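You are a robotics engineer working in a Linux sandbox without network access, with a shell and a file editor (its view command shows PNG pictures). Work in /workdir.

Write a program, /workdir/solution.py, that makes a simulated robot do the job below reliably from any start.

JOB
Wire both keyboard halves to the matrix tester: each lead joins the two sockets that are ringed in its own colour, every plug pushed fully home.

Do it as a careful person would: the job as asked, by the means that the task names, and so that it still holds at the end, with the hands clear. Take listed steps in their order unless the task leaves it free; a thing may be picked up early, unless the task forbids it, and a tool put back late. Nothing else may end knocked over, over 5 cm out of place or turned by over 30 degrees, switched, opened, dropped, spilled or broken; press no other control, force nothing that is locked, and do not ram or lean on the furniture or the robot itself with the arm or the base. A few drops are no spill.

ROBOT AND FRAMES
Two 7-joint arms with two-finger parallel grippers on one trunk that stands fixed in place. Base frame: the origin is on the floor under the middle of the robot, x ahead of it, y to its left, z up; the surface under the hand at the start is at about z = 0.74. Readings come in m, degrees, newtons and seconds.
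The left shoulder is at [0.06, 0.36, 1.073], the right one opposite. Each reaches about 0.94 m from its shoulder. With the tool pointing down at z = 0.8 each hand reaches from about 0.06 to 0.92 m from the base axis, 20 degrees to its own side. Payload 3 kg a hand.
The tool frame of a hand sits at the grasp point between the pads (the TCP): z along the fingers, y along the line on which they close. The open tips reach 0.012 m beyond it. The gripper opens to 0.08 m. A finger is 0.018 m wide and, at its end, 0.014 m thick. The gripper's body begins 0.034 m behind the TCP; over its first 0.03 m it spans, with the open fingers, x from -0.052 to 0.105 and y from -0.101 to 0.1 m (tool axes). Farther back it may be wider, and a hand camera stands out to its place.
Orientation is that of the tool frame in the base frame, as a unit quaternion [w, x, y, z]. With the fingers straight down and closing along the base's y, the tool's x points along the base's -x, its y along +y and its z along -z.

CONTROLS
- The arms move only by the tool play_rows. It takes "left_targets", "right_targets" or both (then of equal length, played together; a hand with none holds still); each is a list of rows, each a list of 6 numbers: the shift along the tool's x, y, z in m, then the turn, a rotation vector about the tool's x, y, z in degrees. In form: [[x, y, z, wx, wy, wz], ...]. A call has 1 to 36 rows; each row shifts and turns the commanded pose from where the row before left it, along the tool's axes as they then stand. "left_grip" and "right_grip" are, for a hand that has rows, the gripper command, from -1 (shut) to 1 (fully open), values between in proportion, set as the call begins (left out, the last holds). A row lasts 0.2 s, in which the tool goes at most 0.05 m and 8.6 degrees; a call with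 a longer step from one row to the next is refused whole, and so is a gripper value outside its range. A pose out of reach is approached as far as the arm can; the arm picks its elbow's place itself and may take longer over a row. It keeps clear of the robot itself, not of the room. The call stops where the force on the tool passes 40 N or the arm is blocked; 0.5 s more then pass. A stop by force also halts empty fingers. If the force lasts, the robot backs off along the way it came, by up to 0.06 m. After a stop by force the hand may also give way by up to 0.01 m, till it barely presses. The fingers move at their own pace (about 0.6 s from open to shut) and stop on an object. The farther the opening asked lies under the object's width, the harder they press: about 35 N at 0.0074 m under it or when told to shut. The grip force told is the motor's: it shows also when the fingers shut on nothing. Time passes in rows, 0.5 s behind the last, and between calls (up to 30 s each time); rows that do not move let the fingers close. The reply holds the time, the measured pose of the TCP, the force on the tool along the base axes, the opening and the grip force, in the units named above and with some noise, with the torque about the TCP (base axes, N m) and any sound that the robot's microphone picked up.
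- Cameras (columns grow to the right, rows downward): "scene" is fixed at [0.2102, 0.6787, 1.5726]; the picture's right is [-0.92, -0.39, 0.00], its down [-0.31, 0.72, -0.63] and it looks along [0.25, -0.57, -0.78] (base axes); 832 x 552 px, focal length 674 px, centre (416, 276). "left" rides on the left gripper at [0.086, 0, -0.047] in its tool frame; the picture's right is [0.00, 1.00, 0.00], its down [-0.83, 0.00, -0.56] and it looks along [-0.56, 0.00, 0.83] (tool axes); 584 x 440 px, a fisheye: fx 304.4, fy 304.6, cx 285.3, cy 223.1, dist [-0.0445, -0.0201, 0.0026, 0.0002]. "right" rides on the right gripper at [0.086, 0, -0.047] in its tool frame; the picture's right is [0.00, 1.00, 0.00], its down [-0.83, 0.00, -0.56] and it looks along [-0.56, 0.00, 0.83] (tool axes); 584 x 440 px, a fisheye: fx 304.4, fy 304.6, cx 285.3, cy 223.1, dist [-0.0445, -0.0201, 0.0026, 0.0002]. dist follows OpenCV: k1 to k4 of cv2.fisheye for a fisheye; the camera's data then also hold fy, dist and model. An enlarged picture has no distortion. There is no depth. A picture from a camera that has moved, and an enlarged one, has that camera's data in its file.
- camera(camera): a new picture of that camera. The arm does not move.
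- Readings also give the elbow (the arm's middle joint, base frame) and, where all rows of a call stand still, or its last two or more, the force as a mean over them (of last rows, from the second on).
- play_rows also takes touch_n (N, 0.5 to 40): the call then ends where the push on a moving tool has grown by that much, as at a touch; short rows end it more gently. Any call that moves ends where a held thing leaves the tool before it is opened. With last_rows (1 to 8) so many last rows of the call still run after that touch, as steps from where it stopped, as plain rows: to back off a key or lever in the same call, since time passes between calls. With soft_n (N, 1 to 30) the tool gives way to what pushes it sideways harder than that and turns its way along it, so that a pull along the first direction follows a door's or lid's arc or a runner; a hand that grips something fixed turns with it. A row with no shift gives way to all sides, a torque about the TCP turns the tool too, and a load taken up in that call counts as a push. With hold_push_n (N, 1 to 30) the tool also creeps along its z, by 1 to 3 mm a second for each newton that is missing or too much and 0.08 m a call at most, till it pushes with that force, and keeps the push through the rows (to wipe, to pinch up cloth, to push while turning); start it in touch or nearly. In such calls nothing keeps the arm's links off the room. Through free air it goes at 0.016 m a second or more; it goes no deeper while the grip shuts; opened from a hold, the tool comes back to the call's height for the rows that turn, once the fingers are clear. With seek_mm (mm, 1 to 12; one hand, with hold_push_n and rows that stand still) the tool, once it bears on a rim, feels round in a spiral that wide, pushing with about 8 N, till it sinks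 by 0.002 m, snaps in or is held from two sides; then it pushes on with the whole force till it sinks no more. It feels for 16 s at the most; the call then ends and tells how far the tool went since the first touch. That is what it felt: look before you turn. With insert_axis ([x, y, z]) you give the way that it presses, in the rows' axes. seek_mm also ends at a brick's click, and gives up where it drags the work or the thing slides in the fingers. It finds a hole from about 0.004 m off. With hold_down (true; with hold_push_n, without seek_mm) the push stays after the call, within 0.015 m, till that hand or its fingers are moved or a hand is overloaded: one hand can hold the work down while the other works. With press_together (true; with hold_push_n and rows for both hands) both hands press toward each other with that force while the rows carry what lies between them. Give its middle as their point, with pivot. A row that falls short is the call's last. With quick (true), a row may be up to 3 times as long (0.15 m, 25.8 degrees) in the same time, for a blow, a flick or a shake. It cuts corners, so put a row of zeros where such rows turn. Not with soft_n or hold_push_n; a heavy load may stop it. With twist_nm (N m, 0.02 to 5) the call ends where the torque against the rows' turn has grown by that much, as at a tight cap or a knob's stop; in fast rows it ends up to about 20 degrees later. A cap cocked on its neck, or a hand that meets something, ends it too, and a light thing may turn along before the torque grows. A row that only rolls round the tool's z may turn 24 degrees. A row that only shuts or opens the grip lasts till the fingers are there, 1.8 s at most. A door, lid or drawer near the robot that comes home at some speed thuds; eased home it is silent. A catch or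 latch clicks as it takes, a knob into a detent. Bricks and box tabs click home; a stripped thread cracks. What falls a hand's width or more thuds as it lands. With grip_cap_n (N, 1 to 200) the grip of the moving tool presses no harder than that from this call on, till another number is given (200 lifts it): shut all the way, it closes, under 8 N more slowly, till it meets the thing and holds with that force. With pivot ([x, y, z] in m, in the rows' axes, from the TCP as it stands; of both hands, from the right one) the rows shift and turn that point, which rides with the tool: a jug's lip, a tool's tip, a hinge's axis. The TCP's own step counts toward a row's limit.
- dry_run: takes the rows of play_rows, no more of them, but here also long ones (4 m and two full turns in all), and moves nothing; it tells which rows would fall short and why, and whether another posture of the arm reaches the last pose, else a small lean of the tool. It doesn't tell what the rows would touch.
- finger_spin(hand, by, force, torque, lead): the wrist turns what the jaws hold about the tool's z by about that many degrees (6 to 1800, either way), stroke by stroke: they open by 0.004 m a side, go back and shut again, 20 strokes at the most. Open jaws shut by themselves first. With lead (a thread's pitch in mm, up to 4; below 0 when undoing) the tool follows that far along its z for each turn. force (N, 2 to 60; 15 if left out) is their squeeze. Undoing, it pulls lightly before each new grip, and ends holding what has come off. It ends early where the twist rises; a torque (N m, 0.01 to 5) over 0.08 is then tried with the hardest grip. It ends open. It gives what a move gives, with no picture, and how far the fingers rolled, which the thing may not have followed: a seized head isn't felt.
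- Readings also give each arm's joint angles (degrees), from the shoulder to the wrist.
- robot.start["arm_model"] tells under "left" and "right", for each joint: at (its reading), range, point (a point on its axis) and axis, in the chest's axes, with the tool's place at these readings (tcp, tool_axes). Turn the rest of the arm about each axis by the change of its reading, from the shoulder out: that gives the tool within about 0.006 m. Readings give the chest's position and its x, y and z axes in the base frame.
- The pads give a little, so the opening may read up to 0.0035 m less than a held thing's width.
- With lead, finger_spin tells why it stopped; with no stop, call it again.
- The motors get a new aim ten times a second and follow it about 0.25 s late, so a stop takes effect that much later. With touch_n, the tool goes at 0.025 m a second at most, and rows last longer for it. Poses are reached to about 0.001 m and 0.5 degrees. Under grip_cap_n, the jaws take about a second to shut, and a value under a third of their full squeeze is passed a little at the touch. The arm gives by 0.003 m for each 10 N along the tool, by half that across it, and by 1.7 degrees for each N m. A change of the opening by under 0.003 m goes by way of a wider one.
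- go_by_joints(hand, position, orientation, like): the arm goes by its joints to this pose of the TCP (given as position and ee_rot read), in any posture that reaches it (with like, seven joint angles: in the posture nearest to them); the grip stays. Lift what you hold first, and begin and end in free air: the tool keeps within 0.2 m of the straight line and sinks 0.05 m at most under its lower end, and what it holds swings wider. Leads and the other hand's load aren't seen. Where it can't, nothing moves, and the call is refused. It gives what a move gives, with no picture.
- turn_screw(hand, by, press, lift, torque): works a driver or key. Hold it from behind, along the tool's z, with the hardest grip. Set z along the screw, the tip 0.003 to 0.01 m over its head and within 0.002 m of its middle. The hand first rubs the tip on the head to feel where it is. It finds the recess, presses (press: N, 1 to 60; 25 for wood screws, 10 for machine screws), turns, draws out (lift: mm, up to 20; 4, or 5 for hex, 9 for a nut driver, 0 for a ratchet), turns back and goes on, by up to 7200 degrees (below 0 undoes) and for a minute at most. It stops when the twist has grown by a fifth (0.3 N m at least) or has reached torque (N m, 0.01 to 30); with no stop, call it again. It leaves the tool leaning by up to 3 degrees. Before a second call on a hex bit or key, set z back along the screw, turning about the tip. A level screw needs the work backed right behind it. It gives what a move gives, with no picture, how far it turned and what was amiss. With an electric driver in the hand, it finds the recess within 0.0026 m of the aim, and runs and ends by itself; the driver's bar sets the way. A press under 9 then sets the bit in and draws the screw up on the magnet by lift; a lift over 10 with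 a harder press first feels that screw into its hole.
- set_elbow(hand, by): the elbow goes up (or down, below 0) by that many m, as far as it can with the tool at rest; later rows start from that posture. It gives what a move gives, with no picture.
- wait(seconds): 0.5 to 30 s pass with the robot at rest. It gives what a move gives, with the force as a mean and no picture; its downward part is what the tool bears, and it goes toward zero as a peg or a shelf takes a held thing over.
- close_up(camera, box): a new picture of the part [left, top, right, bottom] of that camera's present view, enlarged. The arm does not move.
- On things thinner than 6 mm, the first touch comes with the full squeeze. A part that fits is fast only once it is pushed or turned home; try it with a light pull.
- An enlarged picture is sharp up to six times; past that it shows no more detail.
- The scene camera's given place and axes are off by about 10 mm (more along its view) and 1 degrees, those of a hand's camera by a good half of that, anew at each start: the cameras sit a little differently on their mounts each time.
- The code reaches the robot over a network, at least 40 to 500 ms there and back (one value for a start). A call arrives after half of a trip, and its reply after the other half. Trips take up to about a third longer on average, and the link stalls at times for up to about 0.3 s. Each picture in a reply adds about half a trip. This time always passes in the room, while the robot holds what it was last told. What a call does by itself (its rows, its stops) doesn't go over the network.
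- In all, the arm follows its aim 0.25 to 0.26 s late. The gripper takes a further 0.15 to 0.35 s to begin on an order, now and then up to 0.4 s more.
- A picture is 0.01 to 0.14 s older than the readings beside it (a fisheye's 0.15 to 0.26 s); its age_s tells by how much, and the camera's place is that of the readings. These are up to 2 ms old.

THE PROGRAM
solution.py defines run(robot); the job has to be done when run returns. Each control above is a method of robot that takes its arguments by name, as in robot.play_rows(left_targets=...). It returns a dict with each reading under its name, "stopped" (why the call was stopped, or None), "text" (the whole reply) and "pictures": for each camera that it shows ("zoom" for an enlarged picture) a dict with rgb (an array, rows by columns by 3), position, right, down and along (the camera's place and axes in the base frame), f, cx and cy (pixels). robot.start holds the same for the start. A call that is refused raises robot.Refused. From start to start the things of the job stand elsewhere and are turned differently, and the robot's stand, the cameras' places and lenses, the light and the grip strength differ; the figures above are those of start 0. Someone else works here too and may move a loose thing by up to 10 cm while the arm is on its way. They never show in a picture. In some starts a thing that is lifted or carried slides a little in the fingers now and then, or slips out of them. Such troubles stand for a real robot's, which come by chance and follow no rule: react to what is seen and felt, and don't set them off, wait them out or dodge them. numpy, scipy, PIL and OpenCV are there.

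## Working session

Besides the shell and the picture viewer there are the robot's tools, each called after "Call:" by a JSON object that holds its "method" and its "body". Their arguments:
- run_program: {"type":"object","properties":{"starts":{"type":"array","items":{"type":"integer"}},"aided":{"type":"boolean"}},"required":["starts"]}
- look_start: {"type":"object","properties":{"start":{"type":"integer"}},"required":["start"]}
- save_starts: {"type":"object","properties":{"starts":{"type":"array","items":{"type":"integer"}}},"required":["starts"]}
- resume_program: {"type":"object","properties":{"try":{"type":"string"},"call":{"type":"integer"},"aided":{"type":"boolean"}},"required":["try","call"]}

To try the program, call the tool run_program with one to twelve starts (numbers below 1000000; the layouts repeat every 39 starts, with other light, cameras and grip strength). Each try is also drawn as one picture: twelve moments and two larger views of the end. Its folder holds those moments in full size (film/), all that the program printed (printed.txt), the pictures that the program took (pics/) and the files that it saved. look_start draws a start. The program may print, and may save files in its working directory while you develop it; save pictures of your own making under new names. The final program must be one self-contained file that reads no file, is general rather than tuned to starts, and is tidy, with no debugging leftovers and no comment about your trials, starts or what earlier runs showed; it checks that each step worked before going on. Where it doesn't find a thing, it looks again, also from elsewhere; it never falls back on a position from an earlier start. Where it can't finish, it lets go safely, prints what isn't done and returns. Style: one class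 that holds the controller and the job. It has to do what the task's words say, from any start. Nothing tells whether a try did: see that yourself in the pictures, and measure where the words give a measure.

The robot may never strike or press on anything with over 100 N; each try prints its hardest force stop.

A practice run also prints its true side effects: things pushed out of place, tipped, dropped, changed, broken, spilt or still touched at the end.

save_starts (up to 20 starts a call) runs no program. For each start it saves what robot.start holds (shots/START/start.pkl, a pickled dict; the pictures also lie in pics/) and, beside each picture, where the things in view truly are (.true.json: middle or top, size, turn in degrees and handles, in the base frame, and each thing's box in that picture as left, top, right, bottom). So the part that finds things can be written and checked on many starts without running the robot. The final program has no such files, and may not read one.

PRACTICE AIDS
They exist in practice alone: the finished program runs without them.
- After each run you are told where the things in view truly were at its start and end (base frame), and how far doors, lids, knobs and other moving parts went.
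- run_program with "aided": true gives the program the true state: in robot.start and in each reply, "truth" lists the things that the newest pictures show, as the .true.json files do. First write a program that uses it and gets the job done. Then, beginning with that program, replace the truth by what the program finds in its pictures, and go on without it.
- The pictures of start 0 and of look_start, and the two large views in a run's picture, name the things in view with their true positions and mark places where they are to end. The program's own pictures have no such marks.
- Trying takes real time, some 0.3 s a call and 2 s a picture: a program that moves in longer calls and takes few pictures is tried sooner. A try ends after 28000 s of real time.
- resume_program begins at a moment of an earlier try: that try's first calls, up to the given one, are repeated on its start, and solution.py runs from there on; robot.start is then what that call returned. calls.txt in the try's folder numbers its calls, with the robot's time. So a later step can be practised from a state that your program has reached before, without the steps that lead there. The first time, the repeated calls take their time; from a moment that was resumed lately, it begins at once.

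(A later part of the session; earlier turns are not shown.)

```bash
cd /workdir; cat src/b_vision.py
```

```text
# ---------------------------------------------------------------------------- geometry

def unit(vectors):
    return vectors / np.maximum(np.linalg.norm(vectors, axis=-1, keepdims=True), 1e-12)


def heading(yaw, climb=0.0):
    """The unit vector(s) of a compass direction and a climb."""
    yaw, climb = np.broadcast_arrays(np.radians(yaw), np.radians(climb))
    return np.stack([np.cos(yaw) * np.cos(climb), np.sin(yaw) * np.cos(climb), np.sin(climb)], -1)


def bearing(vector):
    return np.degrees(np.arctan2(vector[1], vector[0]))


def wrap(angle):
    return (angle + 180) % 360 - 180


def tool_axes(angles):
    """At zero the fingers point down with the camera toward the robot; pitch leans them ahead."""
    yaw, pitch, roll = angles
    return Rotation.from_euler("ZXY", [yaw, roll, 180 - pitch], degrees=True).as_matrix()


def grid(*ranges):
    """All combinations of the given values, one to a row."""
    return np.stack(np.meshgrid(*ranges, indexing="ij"), -1).reshape(-1, len(ranges))


def spread(half, step):
    return step * np.arange(-round(half / step), round(half / step) + 1)


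def to_base(bench, u, d, h=0.0):
    u, d, h = (np.asarray(value, float)[..., None] for value in (u, d, h))
    return bench.origin + u * heading(bench.yaw + 90) - d * heading(bench.yaw) + h * UP


def to_bench(bench, points):
    offset = points - bench.origin
    return offset @ heading(bench.yaw + 90), -offset @ heading(bench.yaw), offset @ UP


# ---------------------------------------------------------------------------- cameras

def make_view(picture, mount):
    """A picture with its camera; mount corrects the camera's given place (shift, then turn)."""
    axes = Rotation.from_matrix(np.transpose([picture[k] for k in ("right", "down", "along")]))
    return Record(rgb=picture["rgb"],
                  position=np.asarray(picture["position"]) + axes.apply(mount[:3]),
                  axes=(axes * Rotation.from_rotvec(mount[3:])).as_matrix(),
                  focal=np.array([picture["f"], picture.get("fy", picture["f"])]),
                  centre=np.array([picture["cx"], picture["cy"]]),
                  dist=picture["dist"] if picture.get("model") == "fisheye" else None)


def project(view, points):
    local = (points - view.position) @ view.axes
    if view.dist is None:
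        scale = 1 / np.maximum(local[..., 2], 1e-6)
    else:
        off_axis = np.maximum(np.hypot(local[..., 0], local[..., 1]), 1e-9)
        angle = np.arctan2(off_axis, local[..., 2])
        scale = angle * np.polyval([*view.dist[::-1], 1], angle ** 2) / off_axis
    return local[..., :2] * scale[..., None] * view.focal + view.centre


def sample(view, image, points):
    """What an image of this view holds where it shows the points; zero outside of it."""
    pixels = project(view, points).astype(np.float32).reshape(-1, 2)
    padded = np.pad(pixels, ((0, -len(pixels) % 1024), (0, 0))).reshape(-1, 1024, 2)
    values = cv2.remap(image, padded, None, cv2.INTER_LINEAR).reshape(-1, *image.shape[2:])
    return values[:len(pixels)].reshape(points.shape[:-1] + image.shape[2:])


# ---------------------------------------------------------------------------- colours

def chroma(rgb, table):
    """How a colour departs from the table's, whatever its brightness."""
    ratio = (rgb + 4) / (table + 4)
    return ratio / ratio.mean(-1, keepdims=True) - 1


TINT_CHROMA = (TINTS / TINTS.mean(-1, keepdims=True) - 1).astype(np.float32)


def lead_amounts(rgb, table, shade):
    """For each lead's colour, how fully each pixel shows it; shade is the table's light there."""
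    tint = chroma(rgb, table).astype(np.float32)
    strength = np.linalg.norm(tint, axis=-1)
    agreement = unit(tint) @ unit(TINT_CHROMA).T
    amounts = np.clip(tint @ TINT_CHROMA.T / (TINT_CHROMA ** 2).sum(1) * 2.2 - 0.45, 0, 1)
    nearest = agreement[..., :WHITE].argmax(-1)
    for colour in range(WHITE):
        amounts[..., colour] *= (nearest == colour) & (strength > 0.13)
    light = (rgb / table).min(-1) / shade
    coloured = cv2.dilate(amounts[..., :WHITE].max(-1), np.ones((3, 3)))
    amounts[..., WHITE] *= (np.clip((light - 0.8) / 0.3, 0, 1) * (strength < 0.25)
                            * (agreement[..., WHITE] > 0.75) * (coloured < 0.5))
    amounts[rgb.max(-1) < 14] = 0
    return np.ascontiguousarray(np.moveaxis(amounts, -1, 0))


def table_shade(rgb, table):
    """How brightly the table is lit around each pixel."""
    light = cv2.resize((rgb / table).mean(-1).astype(np.float32), None, fx=1 / 8, fy=1 / 8,
                       interpolation=cv2.INTER_AREA)
    tint = cv2.resize(np.linalg.norm(chroma(cv2.blur(rgb, (3, 3)), table), axis=-1),
                      light.shape[::-1], interpolation=cv2.INTER_AREA)
    bare = (tint < 0.07).astype(np.float32)
    usual = np.median(light[bare > 0]) if bare.any() else np.median(light)
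    bare *= light > 0.45 * usual
    blurred = [cv2.GaussianBlur(a, (0, 0), 3) for a in (light * bare, bare)]
    return cv2.resize((blurred[0] + 0.02 * usual) / (blurred[1] + 0.02), rgb.shape[1::-1])


def read_colours(view, table):
    """Adds to a view the leads' colours, the bare table and the light on a scale of ratios."""
    view.table = table
    view.light = np.log(cv2.GaussianBlur(view.rgb, (0, 0), 1) + 15)
    rgb = cv2.GaussianBlur(view.rgb, (0, 0), 0.6 if view.dist is not None else 1.2)
    shade = table_shade(rgb, table)
    view.leads = lead_amounts(rgb, table, shade)
    light = (rgb / table).mean(-1) / shade
    tint = np.linalg.norm(chroma(cv2.blur(rgb, (3, 3)), table), axis=-1)
    view.bare = ((tint < 0.09) & (light > 0.5) & (light < 1.25)).astype(np.float32)
    return view


# ---------------------------------------------------------------------------- sockets

def find_bench(view):
    """The row of coloured labels on the dark boxes gives the sockets' rough place, or None."""
    xs, ys = np.arange(1.0, 0.35, -0.002), np.arange(0.7, -0.7, -0.002)
    points = grid(xs, ys, [TABLE_Z + BOX_H]).reshape(len(xs), len(ys), 3)
    light = np.log(sample(view, view.rgb, points).max(-1) + 8)
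    label = cv2.erode(cv2.blur(light, (3, 1)), np.ones((3, 7)))
    beside, behind = cv2.blur(light, (3, 5)), cv2.blur(light, (11, 1))
    around = np.maximum.reduce([np.roll(beside, 9, 1), np.roll(beside, -9, 1),
                                np.roll(behind, 7, 0)])
    contrast = cv2.dilate(np.clip(label - around, 0, 0.7), np.ones((3, 3)))
    contrast = cv2.GaussianBlur(contrast, (0, 0), 1)
    best, bench = 4.0, None
    for yaw in spread(25, 0.5):
        shifts = np.round(SOCKET_U[:, None] * heading(yaw + 90)[:2] / 0.002).astype(int)
        total = sum(np.roll(contrast, shift, (0, 1)) for shift in shifts)
        if total.max() > best:
            best = total.max()
            origin = points.reshape(-1, 3)[total.argmax()] + LABEL_D * heading(yaw) - BOX_H * UP
            bench = Record(origin=origin, yaw=yaw)
    return bench


def fit_ring(view, centre, yaw, search):
    """The true centre and the colour of the ring that is expected at centre, or None."""
    across = heading(yaw + 90)
    turns = np.linspace(0, 2 * np.pi, 48, endpoint=False)
    spokes = np.cos(turns)[:, None] * across + np.sin(turns)[:, None] * UP
    light = np.log(view.rgb.max(-1) + 5)
    places = centre + grid(*[spread(search, 0.001)] * 2) @ np.array([across, UP])
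    inside, outside = (sample(view, light, places[:, None] + radius * spokes).mean(-1)
                       for radius in (RING_RADIUS - 0.002, RING_RADIUS + 0.002))
    centre = places[np.argmax(inside - outside)]
    radii = RING_RADIUS + spread(0.004, 0.0001)
    model = np.c_[np.cos(turns), np.sin(turns), np.ones(len(turns))]
    for _ in range(2):
        values = sample(view, view.rgb, centre + spokes[:, None] * radii[:, None])
        colour, face = np.median(values[:, :10], (0, 1)), np.median(values[:, -10:], (0, 1))
        step = colour - face
        if step.max() < 8:
            return None
        edge = radii[0] + 0.0001 * (np.clip((values - face) @ step / (step @ step), 0, 1).sum(1)
                                    - 0.5)
        good = np.ones(len(turns), bool)
        for _ in range(3):
            fit = np.linalg.lstsq(model[good], edge[good], rcond=None)[0]
            miss = np.abs(edge - model @ fit)
            good = miss < max(3.5 * np.median(miss), 1e-4)
        centre = centre + fit[0] * across + fit[1] * UP
    if np.sqrt(np.mean(miss ** 2)) > 0.0005 or abs(fit[2] - RING_RADIUS) > 0.0015:
        return None
    return Record(centre=centre, colour=colour)


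def calibrate(pictures, bench, socket_u):
    """Fits the bench and a camera's mount to the rings at socket_u in that camera's pictures.
    Also gives the colours in which each ring was seen."""
    def unpack(x):
        bench = Record(origin=x[:3], yaw=np.degrees(x[3]))
        return (bench, to_base(bench, socket_u, 0, SOCKET_H),
                [make_view(picture, x[4:]) for picture in pictures])

    def misses(x):
        _, centres, views = unpack(x)
        expected = np.array([project(view, centres) for view in views])
        return np.r_[(expected[seen] - pixels).ravel(), 20 * x[4:]]

    x = np.r_[bench.origin, np.radians(bench.yaw), np.zeros(6)]
    for search in (0.016, 0.005, 0.002):
        bench, centres, views = unpack(x)
        rings = [[fit_ring(view, centre, bench.yaw, search) for centre in centres]
                 for view in views]
        seen = np.array([[ring is not None for ring in row] for row in rings])
        pixels = np.reshape([project(view, ring.centre) for view, row in zip(views, rings)
                             for ring in row if ring], (-1, 2))
        result = least_squares(misses, x, loss="soft_l1", f_scale=0.3, x_scale=1e-3)
        x = result.x
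    seen[seen.copy()] = np.hypot(*result.fun[:-6].reshape(-1, 2).T) < 1
    colours = [[rings[row][column].colour for row in np.flatnonzero(seen[:, column])]
               for column in range(len(socket_u))]
    return unpack(x)[0], x[4:], colours


# ---------------------------------------------------------------------------- plugs

def plug_points(view, noses, axes, stations, margin):
    """The stations, each on either side of each plug, moved outward by margin."""
    sight = unit(view.position - noses + axes * BARREL / 2)
    side = unit(np.cross(axes, sight))
    top = np.cross(side, axes) * np.where((sight * axes).sum(-1, keepdims=True) < 0, 1, -1)
    back, radius, turn = np.array([(back, radius, either) for back, radius, turn in stations
                                   for either in (turn, 180 - turn)]).T[..., None]
    rim = np.cos(np.radians(turn)) * side[:, None] + np.sin(np.radians(turn)) * top[:, None]
    return noses[:, None] - back * axes[:, None] + np.maximum(radius + margin, 0) * rim


def plug_match(view, colour, middles, axes, margin):
    """Near 1 where a plug of that colour fills the outline and ends at it."""
    def along_outline(margin):
        stations = [(back, BARREL_RADIUS, 0) for back in np.linspace(0.003, 0.023, 5)]
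        stations += [(-margin, BARREL_RADIUS, turn) for turn in (25, 45, 65)]
        stations += [(BARREL + margin, BARREL_RADIUS, turn) for turn in (-15, -35)]
        stations += [(0.032, 0.0033, 0), (0.035, 0.0029, 0), (0.04, CABLE_RADIUS, 0),
                     (0.045, CABLE_RADIUS, 0)]
        points = plug_points(view, middles + axes * BARREL / 2, axes, stations, margin)
        return sample(view, view.leads[colour], points).mean(-1)

    return along_outline(-margin) - along_outline(margin)


def fit_plug(view, colour, middle, yaw, search, turn):
    """Fits a plug that lies on the table near the given middle of its barrel."""
    for half, step, half_turn, turn_step, margin in ((search, 0.002, turn, 10, 0.002),
                                                     (0.002, 0.001, 8, 4, 0.0015),
                                                     (0.0008, 0.0004, 3, 1.5, 0.001)):
        tries = grid(spread(half, step), spread(half, step), [0], spread(half_turn, turn_step))
        scores = plug_match(view, colour, middle + tries[:, :3], heading(yaw + tries[:, 3]), margin)
        best = tries[scores.argmax()]
        middle, yaw = middle + best[:3], wrap(yaw + best[3])
    match = plug_match(view, colour, middle[None], heading([yaw]), 0.002)[0]
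    return Record(colour=colour, middle=middle, yaw=yaw, match=match)


def silhouette(view, plug):
    """How fully each pixel of a close view has the colour of the given plug's sleeve."""
    rgb = cv2.GaussianBlur(view.rgb, (0, 0), 1)
    sleeve = plug.nose - np.linspace(0.028, 0.036, 17)[:, None] * plug.axis + 0.002 * UP
    own = np.median(sample(view, rgb, sleeve), 0)
    tint = chroma(own, view.table)
    alike = chroma(rgb, view.table) @ tint / max(tint @ tint, 0.005)
    light = rgb @ own / max(own @ own, 1) / (0.4 if np.linalg.norm(tint) < 0.25 else 0.15)
    alone = 1 - np.delete(view.leads, [plug.colour, WHITE], 0).max(0)
    return np.float32(np.clip(2 * alike - 0.5, 0, 1) * np.clip(2 * light - 1.5, 0, 1) * alone)


def fall(view, image, plugs, stations, width, margin=0.0):
    """By how much an image falls across the stations of the plugs, moved outward by margin."""
    inside, outside = (sample(view, image, plug_points(view, *plugs, stations, margin + offset))
                       for offset in (-width, width))
    return inside - outside


def rear_match(view, shape, plugs):
    """Near 1 for the plugs whose rear outline is that of a silhouette."""
    return np.mean([fall(view, shape, plugs, REAR_OUTLINE, w) for w in (0.0003, 0.0006)], (0, 2))


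def fit_held(view, expected):
    """Fits the plug between the fingers: first its two ends, then all of its edges."""
    side = unit(np.cross(expected.axis, UP))
    frame = np.array([expected.axis, side, np.cross(side, expected.axis)])
    doubt = np.array([0.003, 0.0015, 0.0007, 0.04, 0.1])
    shape = silhouette(view, expected)

    def posed(x):
        return (expected.nose + x[:3] @ frame)[None], unit(expected.axis + x[3:] @ frame[1:])[None]

    def ends(noses, axes):
        return noses - np.array([[0.001], [0.03]]) * axes

    def pixels(x, margin=0.0):
        stations = FRONT_ARC + SLEEVE_FOOT + REAR_OUTLINE
        return project(view, plug_points(view, *posed(x), stations, margin)[0])

    def edges(x, margin):
        arcs = fall(view, view.light, posed(x), FRONT_ARC + SLEEVE_FOOT, 0.0001, margin)
        outline = fall(view, shape, posed(x), REAR_OUTLINE, 0.00015, margin)
        return np.r_[14 * arcs[0].max(-1), 2.5 * outline[0]]

    across = np.array([side, np.cross(side, unit(expected.nose - view.position))])
    shifts = grid(spread(0.003, 0.00025), spread(0.009, 0.00015)) @ across
    tries = expected.nose + shifts, np.tile(expected.axis, (len(shifts), 1))
    front = np.clip(fall(view, view.light, tries, FRONT_ARC, 0.00015).max(-1), 0, 0.35)
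    best = [np.sqrt(front).mean(1).argmax(), rear_match(view, shape, tries).argmax()]
    seen = project(view, ends(expected.nose, expected.axis) + shifts[best])
    x = least_squares(lambda x: np.r_[(project(view, ends(*posed(x))) - seen).ravel(), x / doubt],
                      np.zeros(5), x_scale=doubt).x
    for reach in (0.0007, 0.0004):
        margins = spread(reach, 0.00005)
        strength = np.array([edges(x, margin) for margin in margins])
        spots = np.array([pixels(x, margin) for margin in margins])
        seen = spots[strength.argmax(0), np.arange(spots.shape[1])]
        weight = np.clip(strength.max(0), 0, 1)
        normals = unit(spots[-1] - spots[0]) * weight[:, None] / 1.5
        result = least_squares(lambda x: np.r_[((pixels(x) - seen) * normals).sum(1), x / doubt],
                               x, loss="cauchy", x_scale=doubt)
        x = result.x
    return Record(nose=posed(x)[0][0], axis=posed(x)[1][0],
                  match=np.mean(weight * (np.abs(result.fun[:-5]) < 1.3)))


def seat_gap(view, socket, yaw):
    """How far the nose of the plug in a socket stands off from it; None if no plug is there."""
    ahead = heading(yaw)
    tries = grid(np.arange(-0.002, PIN, 0.0002), spread(0.001, 0.00025))
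    noses = socket.centre + tries @ heading(yaw + np.array([180, 90]))
    plugs = noses, np.tile(ahead, (len(noses), 1))
    shape = silhouette(view, Record(nose=socket.centre - 0.002 * ahead, axis=ahead,
                                    colour=socket.colour))
    front = np.clip(fall(view, view.light, plugs, FRONT_ARC, 0.0003).max(-1), 0, 0.35)
    best = (rear_match(view, shape, plugs) + np.sqrt(front).mean(1)).argmax()
    body = noses[best] - np.linspace(0.02, 0.034, 15)[:, None] * ahead
    return tries[best, 0] if sample(view, view.leads[socket.colour], body).mean() > 0.5 else None


def wider_than(mask, width):
    disc = cv2.getStructuringElement(cv2.MORPH_ELLIPSE, (width, width))
    return cv2.morphologyEx(mask.astype(np.uint8), cv2.MORPH_OPEN, disc, borderValue=0) > 0


def make_chart(view, bench, u, d):
    """The table from above at a pixel a millimetre, between the limits u and d."""
    us, ds = np.arange(*u, 0.001), np.arange(*d, 0.001)
    points = to_base(bench, us[None], ds[:, None], 0.004)
    leads = np.array([sample(view, amount, points) for amount in view.leads])
    return Record(view=view, bench=bench, us=us, ds=ds, points=points, leads=leads,
                  barrels=np.array([wider_than(amount > 0.6, 9) for amount in leads]),
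                  bulky=wider_than(sample(view, view.bare, points) < 0.5, 29))


def other_leads(layers, colour):
    return np.delete(layers, colour, 0).max(0) > 0.5


def chart_at(chart, layer, points):
    """A layer's values under the points; beyond the chart's edge, those at the edge."""
    u, d, _ = to_bench(chart.bench, points)
    index = [(d - chart.ds[0]) * 1000, (u - chart.us[0]) * 1000]
    return ndimage.map_coordinates(layer, index, order=0, mode="nearest")


def find_plugs(chart, colour):
    """The plugs of one colour that lie on the charted part of the table, best first."""
    blobs = cv2.GaussianBlur(chart.leads[colour], (0, 0), 4.5)
    peaks = np.argwhere((blobs == cv2.dilate(blobs, np.ones((15, 15)))) & (blobs > 0.42))
    plugs = []
    for row, column in sorted(peaks, key=lambda peak: -blobs[tuple(peak)])[:14]:
        middle = to_base(chart.bench, chart.us[column], chart.ds[row], BARREL_RADIUS)
        plugs.append(fit_plug(chart.view, colour, middle, 0, 0.008, 180))
    kept = []
    for plug in sorted(plugs, key=lambda plug: -plug.match):
        if plug.match > PLUG_MATCH and all(np.linalg.norm(plug.middle - other.middle) > 0.012
                                           for other in kept):
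            kept.append(plug)
    return kept
```

```bash
cd /workdir; cat src/c_plan.py
```

```text
# ---------------------------------------------------------------------------- planning

def make_path(poses, step, turn):
    """Straight lines through the poses, in pieces of at most that step and turn."""
    path = [poses[0]]
    for pose in poses[1:]:
        change = pose - path[-1]
        count = np.ceil(max(np.linalg.norm(change[:3]) / step, np.abs(change[3:]).sum() / turn))
        path.extend(np.linspace(path[-1], pose, max(int(count), 1) + 1)[1:])
    return path


def make_rows(path):
    rows = []
    for before, after in zip(path, path[1:]):
        back = tool_axes(before[3:]).T
        spin = Rotation.from_matrix(back @ tool_axes(after[3:])).as_rotvec(degrees=True)
        rows.append(np.r_[back @ (after - before)[:3], spin].tolist())
    return rows


def shifted(pose, shift):
    return np.r_[pose[:3] + shift, pose[3:]]


def look_pose(camera, yaw, pitch):
    """The pose that puts the hand's camera at the given place."""
    return np.r_[camera - tool_axes((yaw, pitch, 0)) @ CAMERA_IN_TOOL, yaw, pitch, 0]


def strain(hand, pose):
    """How awkward a pose is for an arm: zero if easy, infinite if surely out of reach."""
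    fingers = tool_axes(pose[3:])[:, 2]
    arm = pose[:3] - WRIST_BACK * fingers - SHOULDER * [1, SIDE[hand], 1]
    outward = unit(arm * [1, 1, 0])
    length = np.linalg.norm(arm - WRIST_ASIDE * unit(outward - (outward @ fingers) * fingers))
    far, near = length - LONGEST_ARM, SHORTEST_ARM - length
    twist = abs(SIDE[hand] * (pose[3] - bearing(arm)) - WRIST_MIDDLE) - WRIST_RANGE
    if far > 0 or near > 0 or twist > 25 or -SIDE[hand] * pose[1] > REACH_ACROSS:
        return np.inf
    return 150 * max(far + 0.025, 0) + 40 * max(near + 0.04, 0) + 0.15 * max(twist + 10, 0)


def gripper_room(bench, pose, seated_u):
    """How far the gripper can sink from a pose before it nears a box, a key or a seated plug."""
    u, d, h = to_bench(bench, pose[:3] + UNDERSIDE @ tool_axes(pose[3:]).T)
    over_box = (np.abs(u) < BOX_U + 0.003) & (d < 0.003)
    over_keys = over_box & (np.abs(u) > KEYS_U) & (d < KEYS_D)
    over_plug = (np.abs(u[:, None] - seated_u) < 0.008).any(1) & (d < 0.04)
    tops = [np.inf, KEYS_H + 0.004, BOX_H + 0.0003, SOCKET_H + BARREL_RADIUS + 0.002]
    return np.min(h - np.select([u < WALL_U, over_keys, over_box, over_plug], tops, -np.inf))


def clutter(chart, plug):
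    """Whether a cable lies beside a plug or across its sleeve, and whether it can't be taken."""
    def covered(layer, along, aside):
        aside = np.arange(*aside, 0.001)
        spots = grid(np.arange(*along, 0.001), np.r_[-aside, aside])
        points = plug.middle + spots @ heading(plug.yaw + np.array([0, 90]))
        return chart_at(chart, layer, points).sum()

    cables = other_leads(chart.leads, plug.colour)
    solid = other_leads(chart.barrels, plug.colour) | chart.bulky
    fingers = (-0.013, 0.0075)
    return Record(beside=covered(cables, fingers, (0.004, 0.025)) > 12,
                  across=covered(cables, (-0.045, -0.013), (0.0005, 0.002)) > 8,
                  blocked=(covered(solid, fingers, (0.004, 0.024)) > 25
                           or covered(cables, fingers, (0.0005, 0.004)) > 24))


def grasp_pose(bench, plug, angles, seated_u):
    """The lowest pose for taking a lying plug, and how far the fingertips reach past its axis."""
    axes = tool_axes(angles)
    centre = plug.middle + (BARREL / 2 - GRIP_BEHIND_NOSE) * heading(plug.yaw)
    corner = np.abs(axes[2, :2]) @ [FINGER_WIDTH / 2, OPENING / 2 + FINGER_THICKNESS]
    depth = (BARREL_RADIUS - corner - TABLE_CLEARANCE) / -axes[2, 2]
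    pose = np.r_[centre + (depth - FINGER_TIP) * axes[:, 2], angles]
    lift = np.clip(-gripper_room(bench, pose, seated_u), 0, 1)
    return shifted(pose, lift * UP), depth - lift


def socket_pose(bench, socket, pitch, standoff=0.0):
    """The pose that holds a plug in the usual way with its nose this far before the socket."""
    angles = (bench.yaw, pitch, 0)
    centre = socket.centre - (standoff + GRIP_BEHIND_NOSE) * heading(bench.yaw)
    return np.r_[centre + (BARREL_RADIUS - FINGER_TIP) * tool_axes(angles)[:, 2], angles]


def holds(bench, socket):
    """The hands and pitches with which a plug can be pushed into a socket, each with a cost."""
    for hand, pitch in itertools.product(SIDE, (0, 5, 10, 14)):
        cost = (0.1 * pitch + 20 * (hand != socket.hand)
                + strain(hand, socket_pose(bench, socket, pitch, -0.004)))
        if cost < np.inf:
            yield Record(hand=hand, pitch=pitch, cost=cost)


def grasps(bench, plug, socket, seated_u):
    """The ways to take a lying plug to a socket.  Near a box the hand rolls away from it."""
    away = np.sign(wrap(plug.yaw - bench.yaw))
    for hold in holds(bench, socket):
        pose, depth = None, SHALLOWEST_GRIP
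        for roll in (0, 3, 6, 8, 9, 10, 11, 12):
            rolled = grasp_pose(bench, plug, (plug.yaw, hold.pitch, -away * roll), seated_u)
            if rolled[1] > depth:
                pose, depth = rolled
            elif pose is not None:
                break
        for turn in (-360, 0, 360) if pose is not None else ():
            turned = pose + [0, 0, 0, turn, 0, 0]
            cost = (max(strain(hold.hand, shifted(turned, lift * UP)) for lift in (0, TRAVEL_H))
                    + hold.cost + 1200 * max(SOUND_GRIP - depth, 0)
                    + 0.03 * max(abs(turned[3] - bench.yaw) - 150, 0))
            if cost < np.inf:
                yield Record(hand=hold.hand, pose=turned, plug=plug, socket=socket, cost=cost)


def cheapest(options):
    return min(options, key=lambda option: option.cost, default=None)


def laying_path(point, yaw, pitch):
    """The poses that put a hanging lead's tail down at a point and draw the lead out from it."""
    return [np.r_[point + reach * heading(yaw) + (height - BARREL_RADIUS) * UP, yaw, pitch, 0]
            for reach, height in LAYING]


def best_landing(chart, socket, seated_u):
    """Where to lay the tail of a lead that goes into this socket first, with a cost."""
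    bench = chart.bench
    to_cable, to_bulk = (ndimage.distance_transform_edt(~layer) / 1000 for layer in (
        other_leads(chart.leads, socket.colour),
        other_leads(chart.barrels, socket.colour) | chart.bulky))
    start = to_base(bench, socket.u, STANDOFF + GRIP_BEHIND_NOSE, BARREL_RADIUS)
    side = np.sign(socket.mate.u - socket.u)
    best = Record(cost=np.inf)
    for yaw in bench.yaw + 180 - side * np.arange(30, 90, 2):
        landing, back = start + LANDING_REACH * heading(yaw), wrap(yaw + 180)
        tail = start + TAIL_REACH * heading(yaw) - 0.015 * heading(bench.yaw)
        u, d, _ = to_bench(bench, landing)
        if abs(u) > BOX_U + 0.11 or not 0.07 < d < 0.26:
            continue
        around = tail + grid(*[spread(0.015, 0.0075)] * 2, [0])
        cost = (100 * np.maximum(0.032 - chart_at(chart, to_cable, around), 0).mean()
                + 400 * np.maximum(0.04 - chart_at(chart, to_bulk, around), 0).mean()
                + sum(60 * max(0.07 - np.linalg.norm(tail - spot), 0) for spot in socket.tails)
                + min(max(strain(socket.hand, pose) for pose in laying_path(landing, back, 0)), 15))
        for aside in (-0.015, 0.015) if cost < best.cost else ():
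            plug = Record(middle=tail + aside * heading(bench.yaw), yaw=bench.yaw + side * 92)
            grasp = cheapest(grasps(bench, plug, socket.mate, seated_u))
            cost += min(grasp.cost, 10) / 2 if grasp else 6
        if cost < best.cost:
            best = Record(cost=cost, point=landing, tail=tail, yaw=back)
    return best
```

```bash
cd /workdir; cat src/d_job.py
```

```text
# ---------------------------------------------------------------------------- the job

class Setback(Exception):
    """A step did not work out."""


class Wiring:
    """The controller and the job.  One hand works at a time, while the other is parked."""

    def __init__(self, robot):
        self.robot = robot
        self.readings = dict(robot.start)
        self.hand = "right"
        self.aim = np.zeros(6)
        self.aim = self.pose()
        self.held = None
        self.snapped = False
        self.mount = {hand: np.zeros(6) for hand in SIDE}
        self.table = {}
        self.bench = None
        self.sockets = []
        self.tried = []

    # ------------------------------------------------------------------------ moving and seeing

    def call(self, control, **arguments):
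        reply = getattr(self.robot, control)(**arguments)
        self.readings.update(reply)
        self.snapped |= "snap" in reply["text"]
        return reply

    def reading(self, name):
        return self.readings[f"{self.hand}_{name}"]

    def pose(self):
        """The measured pose, with its yaw counted the way the wrist has turned."""
        w, x, y, z = self.reading("ee_rot")
        yaw, roll, lean = Rotation.from_quat([x, y, z, w]).as_euler("ZXY", degrees=True)
        near = self.aim[3:]
        return np.r_[self.reading("position"), near + wrap([yaw, 180 - lean, roll] - near)]

    def play(self, pose, step=0.04, still=0, opening=None, **guard):
        """Moves straight to a pose near by; tells whether the hand got there without a stop."""
        guard[self.hand + "_targets"] = make_rows(make_path([self.aim, pose], step, 8)
                                                  + [pose] * still)
        if opening is not None:
            guard[self.hand + "_grip"] = opening / 0.04 - 1
        reply = self.call("play_rows", **guard)
        self.aim = pose
        if reply["stopped"] or "out of reach" in reply["text"]:
            self.aim = self.pose()
            return False
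        return True

    def move(self, *poses, step=0.04, still=0, **options):
        """Moves through free air leg by leg, and checks that the hand keeps what it holds."""
        legs = make_path([self.aim, *poses], min(30 * step, 0.16), 64)[1:]
        for leg in legs:
            self.mind_elbow()
            free = self.play(leg, step, still * (leg is legs[-1]), **options)
            if self.held and self.reading("width") < BARREL_RADIUS:
                self.held = None
                raise Setback("the plug has left the fingers")
            miss = np.abs(self.pose() - leg)
            if not free or miss[:3].max() > 0.015 or miss[3:].max() > 4:
                self.aim = self.pose()
                raise Setback(f"the {self.hand} hand did not get there")

    def steer(self, pose, **options):
        """A short move that also makes up for the arm's present error."""
        return self.play(self.aim + pose - self.pose(), **options)

    def reaches(self, *poses):
        rows = make_rows(make_path([self.aim, *poses], 0.2, 30))
        return "fall short" not in self.robot.dry_run(**{self.hand + "_targets": rows})["text"]

    def take_posture(self, like):
        """Changes to the posture nearest to these joint angles that leaves the hand in place."""
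        x, y, z, w = Rotation.from_matrix(tool_axes(self.aim[3:])).as_quat()
        with contextlib.suppress(self.robot.Refused):
            if self.call("go_by_joints", hand=self.hand, position=self.aim[:3].tolist(),
                         orientation=[w, x, y, z], like=like.tolist())["stopped"]:
                self.aim = self.pose()

    def mind_elbow(self):
        """Keeps the upper arm from twisting far, and the right one from leaning to the wall."""
        joints = self.reading("joint angles")
        swing, lean, twist = joints[:3]
        by = max(np.clip(lean / 2, -15, 15), swing + twist - 25) - swing
        wallward = self.hand == "right" and lean * np.sign(by) > -15
        if abs(by) > (12 if wallward else 35) and self.aim[2] > TABLE_Z + 0.9 * TRAVEL_H:
            self.take_posture(joints + np.clip(by, -35, 35) * np.array([1, 0, -1, 0, 0, 0, 0]))

    def at_height(self, pose, height):
        return np.r_[pose[:2], self.bench.origin[2] + height, pose[3:]]

    def over_open_table(self, height):
        """The pose at that height nearest to the present one, away from boxes, edge and wall."""
        u, d, _ = to_bench(self.bench, self.aim[:3])
        u = np.clip(u, *sorted(SIDE[self.hand] * np.array([-0.06, 0.44])))
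        spot = to_base(self.bench, u, np.clip(d, 0.14, 0.21), height)
        return np.r_[spot, self.aim[3:5], 0]

    def park(self):
        self.move(PARKED * [1, SIDE[self.hand], 1, 1, 1, 1])

    def use(self, hand):
        if hand != self.hand:
            self.park()
            self.hand = hand
            self.aim = self.pose()

    def picture(self, box=None):
        if box:
            picture = self.call("close_up", camera=self.hand, box=box)["pictures"]["zoom"]
        else:
            picture = self.call("camera", camera=self.hand)["pictures"][self.hand]
        return {**picture, "rgb": np.asarray(picture["rgb"], np.float32)}

    def view(self, box=None):
        return read_colours(make_view(self.picture(box), self.mount[self.hand]),
                            self.table[self.hand])

    # ------------------------------------------------------------------------ finding the sockets

    def find_sockets(self):
        benches, sockets, seen = [], [], []
        for hand, side in SIDE.items():
            socket_u = SOCKET_U[SOCKET_U * side > 0]
            for x, y in ((0.56, 0.15), (0.45, 0.15), (0.65, 0.1), (0.45, 0.3)):
                found = self.attempt(self.calibrate_hand, hand, (x, y * side, 1.05), socket_u)
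                if found:
                    break
            else:
                raise Setback(f"the {hand} sockets were not found")
            bench, colours = found
            benches.append(bench)
            seen += [chroma(np.median(colour, 0), self.table[hand]) for colour in colours]
            sockets += [Record(hand=hand, u=u, centre=to_base(bench, u, 0, SOCKET_H), seated=False,
                               tails=[]) for u in socket_u]
        unlike = np.linalg.norm(np.array(seen)[:, None] - np.repeat(TINT_CHROMA, 2, 0), axis=-1)
        for socket, column in zip(sockets, linear_sum_assignment(unlike ** 2)[1]):
            socket.colour = column // 2
        for socket, other in itertools.permutations(sockets, 2):
            if socket.colour == other.colour:
                socket.mate = other
        left, right = (to_base(bench, side * BOX_U / 2, 0)
                       for bench, side in zip(benches, SIDE.values()))
        self.bench = Record(origin=(left + right) / 2, yaw=bearing(left - right) - 90)
        self.sockets = sockets

    def calibrate_hand(self, hand, lookout, socket_u):
        """Finds the boxes from a lookout, then looks at the rings from several sides."""
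        self.use(hand)
        self.move(np.r_[lookout, 0, 0, 0], still=1, opening=0.08)
        bench = find_bench(make_view(self.picture(), np.zeros(6)))
        if not bench:
            raise Setback("the boxes are not in view")
        middle = to_base(bench, socket_u.mean(), 0, SOCKET_H)
        pictures = []
        for way, dip, distance, yaw, pitch in RING_LOOKS:
            camera = middle - distance * heading(bench.yaw + way, -dip)
            self.move(look_pose(camera, bench.yaw + yaw, pitch), still=2)
            pictures.append(self.picture())
        fits = [calibrate(pictures, Record(origin=to_base(bench, u, 0), yaw=bench.yaw), socket_u)
                for u in (0, -0.02, 0.02)]
        bench, self.mount[hand], colours = max(fits, key=lambda fit: sum(map(len, fit[2])))
        if min(map(len, colours)) < 3:
            raise Setback("not all of the rings were seen well")
        view = make_view(pictures[-1], self.mount[hand])
        spots = grid(socket_u.mean() + spread(0.12, 0.004), np.arange(0.03, 0.2, 0.004))
        self.table[hand] = np.median(sample(view, view.rgb, to_base(bench, *spots.T)), 0)
        return bench, colours

    # ------------------------------------------------------------------------ choosing a plug

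    def seated_u(self):
        return np.array([socket.u for socket in self.sockets if socket.seated])

    def survey(self, hand, u, d):
        """Looks down on the table before the boxes."""
        self.use(hand)
        camera = to_base(self.bench, u * SIDE[hand], d, 0.32)
        self.move(look_pose(camera, self.bench.yaw, -20), still=1, opening=0.08)
        if np.abs(self.reading("joint angles")[:3]).max() > 60:
            self.take_posture(EASY_POSTURE)
        limits = sorted(SIDE[hand] * (u + np.array([-0.36, 0.38])))
        return make_chart(self.view(), self.bench, limits, (0.004, 0.33))

    def loose_plugs(self, chart, colour):
        """The plugs of a colour on the chart, but for those that are in their sockets."""
        taken = [project(chart.view, socket.centre - BARREL / 2 * heading(self.bench.yaw))
                 for socket in self.sockets if socket.seated and socket.colour == colour]
        return [plug for plug in find_plugs(chart, colour)
                if all(np.linalg.norm(project(chart.view, plug.middle) - pixel) > 20
                       for pixel in taken)]

    def choices(self, chart, sockets):
        """The grasps that would fill one of the sockets.  Leads near the boxes come first."""
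        choices = []
        for colour in {socket.colour for socket in sockets}:
            plugs = self.loose_plugs(chart, colour)
            lane = chart.ds @ chart.leads[colour].sum(1) / (chart.leads[colour].sum() + 1)
            for socket in (socket for socket in sockets if plugs and socket.colour == colour):
                landing = (None if socket.mate.seated
                           else best_landing(chart, socket, self.seated_u()))
                for plug in plugs:
                    grasp = cheapest(grasps(self.bench, plug, socket, self.seated_u()))
                    if grasp:
                        near = clutter(chart, plug)
                        tries = sum(np.linalg.norm(plug.middle - spot) < 0.01
                                    for spot in self.tried)
                        grasp.landing, grasp.crossed = landing, near.across
                        grasp.fetch = bool(landing) and grasp.hand != socket.hand
                        grasp.doubtful = near.blocked or tries > 1
                        grasp.way_in = WAYS_IN[(tries + near.blocked) % len(WAYS_IN)]
                        grasp.cost += (40 * lane + 2 * near.beside + 6 * near.across + 4 * tries
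                                       + 30 * grasp.doubtful + (landing.cost if landing else 0))
                        choices.append(grasp)
        return [grasp for grasp in choices if grasp.cost < np.inf]

    def urgent(self, choices):
        """The choices for leads that other leads, once wired, could bury."""
        places = [(grasp.plug.colour, *to_bench(self.bench, grasp.plug.middle))
                  for grasp in choices if not grasp.doubtful]
        safe = {colour for colour, u, d, _ in places if abs(u) > BOX_U or d > LOOPS_D}
        return [grasp for grasp in choices if not grasp.doubtful and grasp.plug.colour not in safe]

    def urgent_and_on_top(self, choices):
        return [grasp for grasp in self.urgent(choices) if not grasp.crossed]

    # ------------------------------------------------------------------------ picking and carrying

    def pick(self, grasp):
        """Takes a lying plug after a closer look."""
        self.tried.append(grasp.plug.middle)
        self.use(grasp.hand)
        above = self.at_height(grasp.pose, TRAVEL_H)
        if not self.reaches(above, grasp.pose):
            raise Setback("the plug is out of reach")
        self.move(above, still=1, opening=OPENING)
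        view = self.view()
        plug = fit_plug(view, grasp.plug.colour, grasp.plug.middle, grasp.plug.yaw, 0.012, 30)
        poses = [other.pose for other in grasps(self.bench, plug, grasp.socket, self.seated_u())
                 if other.hand == self.hand and abs(other.pose[3] - above[3]) < 60]
        if plug.match < PLUG_MATCH or not poses:
            raise Setback("the plug does not lie as it was seen")
        u, d, _ = to_bench(self.bench, plug.middle)
        chart = make_chart(view, self.bench, (u - 0.04, u + 0.04), (d - 0.04, d + 0.04))
        if clutter(chart, plug).blocked and not grasp.doubtful:
            raise Setback("something is in the fingers' way")
        pose, axis = min(poses, key=lambda pose: abs(pose[4] - above[4])), heading(plug.yaw)
        if grasp.way_in:
            self.move(shifted(self.aim, grasp.way_in * axis))
        self.come_down(shifted(pose, grasp.way_in * axis), plug.middle[2])
        if grasp.way_in:
            self.steer(np.r_[pose[:2], self.pose()[2:]], step=0.003, touch_n=5)
        self.close_on_plug(plug.middle + BARREL / 2 * axis, axis)

    def come_down(self, pose, level):
        """Lowers the fingertips past a plug's level, slowly and no farther than a touch."""
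        self.move(shifted(pose, 0.012 * UP), step=0.005, touch_n=6)
        if self.steer(shifted(pose, 0.003 * UP), step=0.002, touch_n=3):
            self.steer(pose, step=0.001, touch_n=3)
        if self.pose()[2] - FINGER_TIP > level + 0.0005:
            raise Setback("the fingers met something on their way down")

    def close_on_plug(self, nose, axis):
        """Shuts the fingers on a plug, gently at first, and notes how they hold it."""
        for squeeze, widest in ((GENTLE_SQUEEZE, 0.0142), (FULL_SQUEEZE, 0.0128)):
            self.play(self.aim, opening=0, grip_cap_n=squeeze)
            if not 0.009 < self.reading("width") < widest:
                raise Setback("the fingers did not close on one plug")
        pose = self.pose()
        centred = tool_axes(pose[3:]) * [1, 0, 1]
        self.held = Record(nose=(nose - pose[:3]) @ centred, axis=unit(axis @ centred))

    def open_fingers(self):
        self.held = None
        self.play(self.aim, opening=OPENING, grip_cap_n=FULL_SQUEEZE)

    def unplug(self, socket, gap):
        """Draws the plug out of a socket and holds it before that."""
        hold = cheapest(holds(self.bench, socket))
        ahead = heading(self.bench.yaw)
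        self.use(hold.hand)
        pose = socket_pose(self.bench, socket, hold.pitch, gap)
        self.move(self.at_height(pose, TRAVEL_H), opening=OPENING)
        self.come_down(pose, socket.centre[2])
        try:
            self.close_on_plug(socket.centre - gap * ahead, ahead)
        finally:
            socket.seated = not self.held and self.reading("width") > BARREL_RADIUS
        self.move(shifted(self.aim, (gap - STANDOFF) * ahead), step=0.005)

    def lift(self, yaw, slack=0):
        """Lifts what was taken, and begins to turn toward a yaw to ease the wrist."""
        self.move(shifted(self.aim, 0.012 * UP), step=0.01)
        turn = [0, 0, 0, np.clip(yaw - self.aim[3], -25, 25), 0, 0]
        self.move(self.at_height(shifted(self.aim, slack), TRAVEL_H) + turn, step=0.025)

    def carry(self, socket, landing):
        """Brings the held plug before its socket; a free tail is laid down on the way."""
        pitch = self.aim[4]
        before = socket_pose(self.bench, socket, pitch, STANDOFF)
        if landing:
            path = laying_path(landing.point, landing.yaw, pitch)
            self.lift(landing.yaw)
            self.move(self.over_open_table(HANG_H), path[0], step=0.025, still=4)
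            self.move(*path[1:], self.at_height(before, TRAVEL_H), before, step=0.02)
        else:
            self.lift(self.bench.yaw, 0.02 * unit((socket.mate.centre - self.aim[:3]) * [1, 1, 0]))
            self.move(self.at_height(before, TRAVEL_H), before, step=0.025)

    # ------------------------------------------------------------------------ plugging in

    def insert(self, socket):
        """Plugs in what the hand holds before a socket, and lifts the hand away."""
        ahead, across = heading(self.bench.yaw + np.array([0, 90]))
        for aside, up in HOLE_SEARCH:
            home, nose = self.home_pose(socket)
            home = shifted(home, aside * across + up * UP)
            if self.enter(home):
                if self.press_home(home):
                    socket.seated = True
                    self.open_fingers()
                    self.move(self.at_height(self.aim, TRAVEL_H))
                    return
                if nose < SHORTEST_NOSE and self.way_to(home) < PIN / 2:
                    front = socket.centre - self.way_to(home) * ahead
                    self.open_fingers()
                    self.steer(shifted(self.pose(), (nose - GRIP_BEHIND_NOSE) * ahead), step=0.005)
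                    self.close_on_plug(front, ahead)
            self.move(shifted(self.aim, (self.way_to(home) - STANDOFF) * ahead), step=0.006)
        raise Setback("the plug does not go in")

    def home_pose(self, socket):
        """Looks at the held plug: the pose that has it home, and how far its nose stands out."""
        for _ in range(3):
            pose = self.pose()
            axes = tool_axes(pose[3:])
            expected = Record(nose=pose[:3] + axes @ self.held.nose, axis=axes @ self.held.axis,
                              colour=socket.colour)
            plug = fit_held(self.view(BETWEEN_FINGERS), expected)
            if plug.match > HELD_MATCH:
                break
            self.move(shifted(self.aim, 0.015 * UP))
        else:
            raise Setback("the plug is not seen well between the fingers")
        nose, axis = (plug.nose - pose[:3]) @ axes, plug.axis @ axes
        level = pose[4] - np.degrees(np.arcsin(plug.axis[2]))
        options = []
        for pitch in np.arange(-9, 23):
            angles = (self.bench.yaw, pitch, 0)
            tip = tool_axes(angles) @ (nose + PIN * axis)
            home = np.r_[socket.centre + PIN * heading(self.bench.yaw) - tip, angles]
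            options.append(Record(pose=home, cost=abs(pitch - level) + 2 * strain(self.hand, home)))
        best = cheapest(options)
        if best.cost > 12 or abs(best.pose[4] - level) > 7:
            raise Setback("the plug sits askew between the fingers")
        return best.pose, -nose[0]

    def way_to(self, pose):
        return (pose - self.pose())[:3] @ heading(self.bench.yaw)

    def push(self):
        return -np.dot(self.reading("force"), heading(self.bench.yaw))

    def enter(self, home):
        """Lines the pin up with the hole and eases it in; tells whether it went in."""
        ahead = heading(self.bench.yaw)
        lined_up = shifted(home, -(PIN + 0.004) * ahead)
        for _ in range(4):
            self.steer(lined_up, step=0.008, touch_n=7)
            if np.linalg.norm(np.cross((lined_up - self.pose())[:3], ahead)) < 0.0006:
                break
        for _ in range(2):
            free = self.steer(shifted(home, (0.005 - PIN) * ahead), step=0.0012, still=2, touch_n=9)
            if self.way_to(home) < PIN - (0.002 if free and self.push() < 7 else 0.004):
                return True
        return False

    def press_home(self, home):
        """Pushes the plug till it has snapped in and bears on the socket, then eases off."""
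        ahead = heading(self.bench.yaw)
        self.snapped = False
        self.play(shifted(self.aim, (self.way_to(home) + 0.005) * ahead), step=0.003, still=2)
        for force in (20, 30):
            if not (self.snapped and self.push() > 12):
                self.play(shifted(self.aim, (force - self.push()) / STIFFNESS * ahead), still=2)
        bears = self.push() > 12 and self.way_to(home) < 0.005
        self.play(shifted(self.aim, -max(self.push() - 2, 0) / STIFFNESS * ahead), step=0.003)
        return self.snapped and bears

    def let_go(self):
        """Lays down what the hand may hold, and lifts the hand clear."""
        if self.held:
            height = max(self.aim[2] - self.bench.origin[2], 0.06)
            with contextlib.suppress(Setback):
                self.move(self.at_height(self.aim, height), self.over_open_table(height),
                          self.over_open_table(0.04), step=0.02)
        if self.held:
            with contextlib.suppress(Setback):
                self.move(self.at_height(self.aim, 0.015), step=0.002, touch_n=3)
        self.open_fingers()
        self.play(shifted(self.aim, max(TABLE_Z + TRAVEL_H - self.aim[2], 0) * UP))

    # ------------------------------------------------------------------------ the whole

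    def attempt(self, step, *arguments):
        """Does a step and gives its result; after a setback it lets go and gives None."""
        try:
            return step(*arguments)
        except (Setback, self.robot.Refused) as setback:
            print("Setback:", setback)
            self.let_go()
            return None

    def wire_one(self, hand, select):
        """Goes one plug further on a hand's side; gives False if there is nothing to do."""
        free = [socket for socket in self.sockets if socket.hand == hand and not socket.seated]
        wanted = [socket for socket in free
                  if socket.mate.seated and len(socket.mate.tails) < 3] or free
        begun = next((socket.mate for socket in wanted if socket.mate.seated), None)
        if not free:
            return False
        charts, choices = [], []
        for look in TABLE_LOOKS:
            charts.append(self.survey(hand, *look))
            choices += self.choices(charts[-1], wanted)
            if select and not begun:
                choices = select(choices)
                if not choices:
                    return False
            grasp = cheapest(choices)
            if grasp and not grasp.doubtful:
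                break
        if begun and (not grasp or grasp.doubtful and len(begun.tails) < 3):
            socket, landing = begun, best_landing(charts[0], begun, self.seated_u())
            if landing.cost == np.inf:
                raise Setback("there is no room to lay the lead down")
            self.unplug(socket, 0)
        elif grasp:
            socket, landing = grasp.socket, grasp.landing
            self.pick(grasp)
            if grasp.fetch:
                self.let_go()
                return True
        else:
            print(f"No plug for the {hand} side can be taken as it lies.")
            return False
        self.carry(socket, landing)
        self.insert(socket)
        if landing:
            socket.tails.append(landing.tail)
        return True

    def wire_side(self, hand, select=None):
        """Wires the leads on a hand's side, or only those that select leaves to choose from."""
        for _ in range(14):
            if self.attempt(self.wire_one, hand, select) is False:
                return

    def replug(self, socket, gap):
        self.unplug(socket, gap)
        self.insert(socket)

    def inspect(self, hand, u):
        """Looks at four sockets and sees to any plug that is not home; tells if all four were."""
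        self.use(hand)
        self.move(look_pose(to_base(self.bench, u, 0.13, 0.17), self.bench.yaw, 0), still=2,
                  opening=0.08)
        view = self.view(FOUR_SOCKETS)
        well = True
        for socket in (socket for socket in self.sockets if abs(socket.u - u) < 0.06):
            gap = seat_gap(view, socket, self.bench.yaw)
            if gap is None or gap > 0.0015:
                well = False
                if socket.seated:
                    self.attempt(self.replug, socket, gap or 0)
            else:
                socket.seated = True
        return well

    def wire_all(self):
        """Tells whether every plug was seen to be home in the end."""
        self.find_sockets()
        for hand, select in (("right", self.urgent_and_on_top), ("left", self.urgent),
                             ("right", self.urgent)):
            self.wire_side(hand, select)
        for _ in range(4):
            for hand in SIDE:
                self.wire_side(hand)
            if all([self.attempt(self.inspect, hand, SIDE[hand] * u)
                    for hand in reversed(SIDE) for u in (0.261, 0.075)]):
                return True
        return False

    def work(self):
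        done = self.attempt(self.wire_all)
        self.attempt(self.park)
        if done:
            print("All eight leads are wired.")
        else:
            wired = {COLOURS[socket.colour] for socket in self.sockets
                     if socket.seated and socket.mate.seated}
            print("The job is not done.  Leads not wired:",
                  ", ".join(colour for colour in COLOURS if colour not in wired)
                  or "none, but not every plug was seen to be home")


def run(robot):
    Wiring(robot).work()
```

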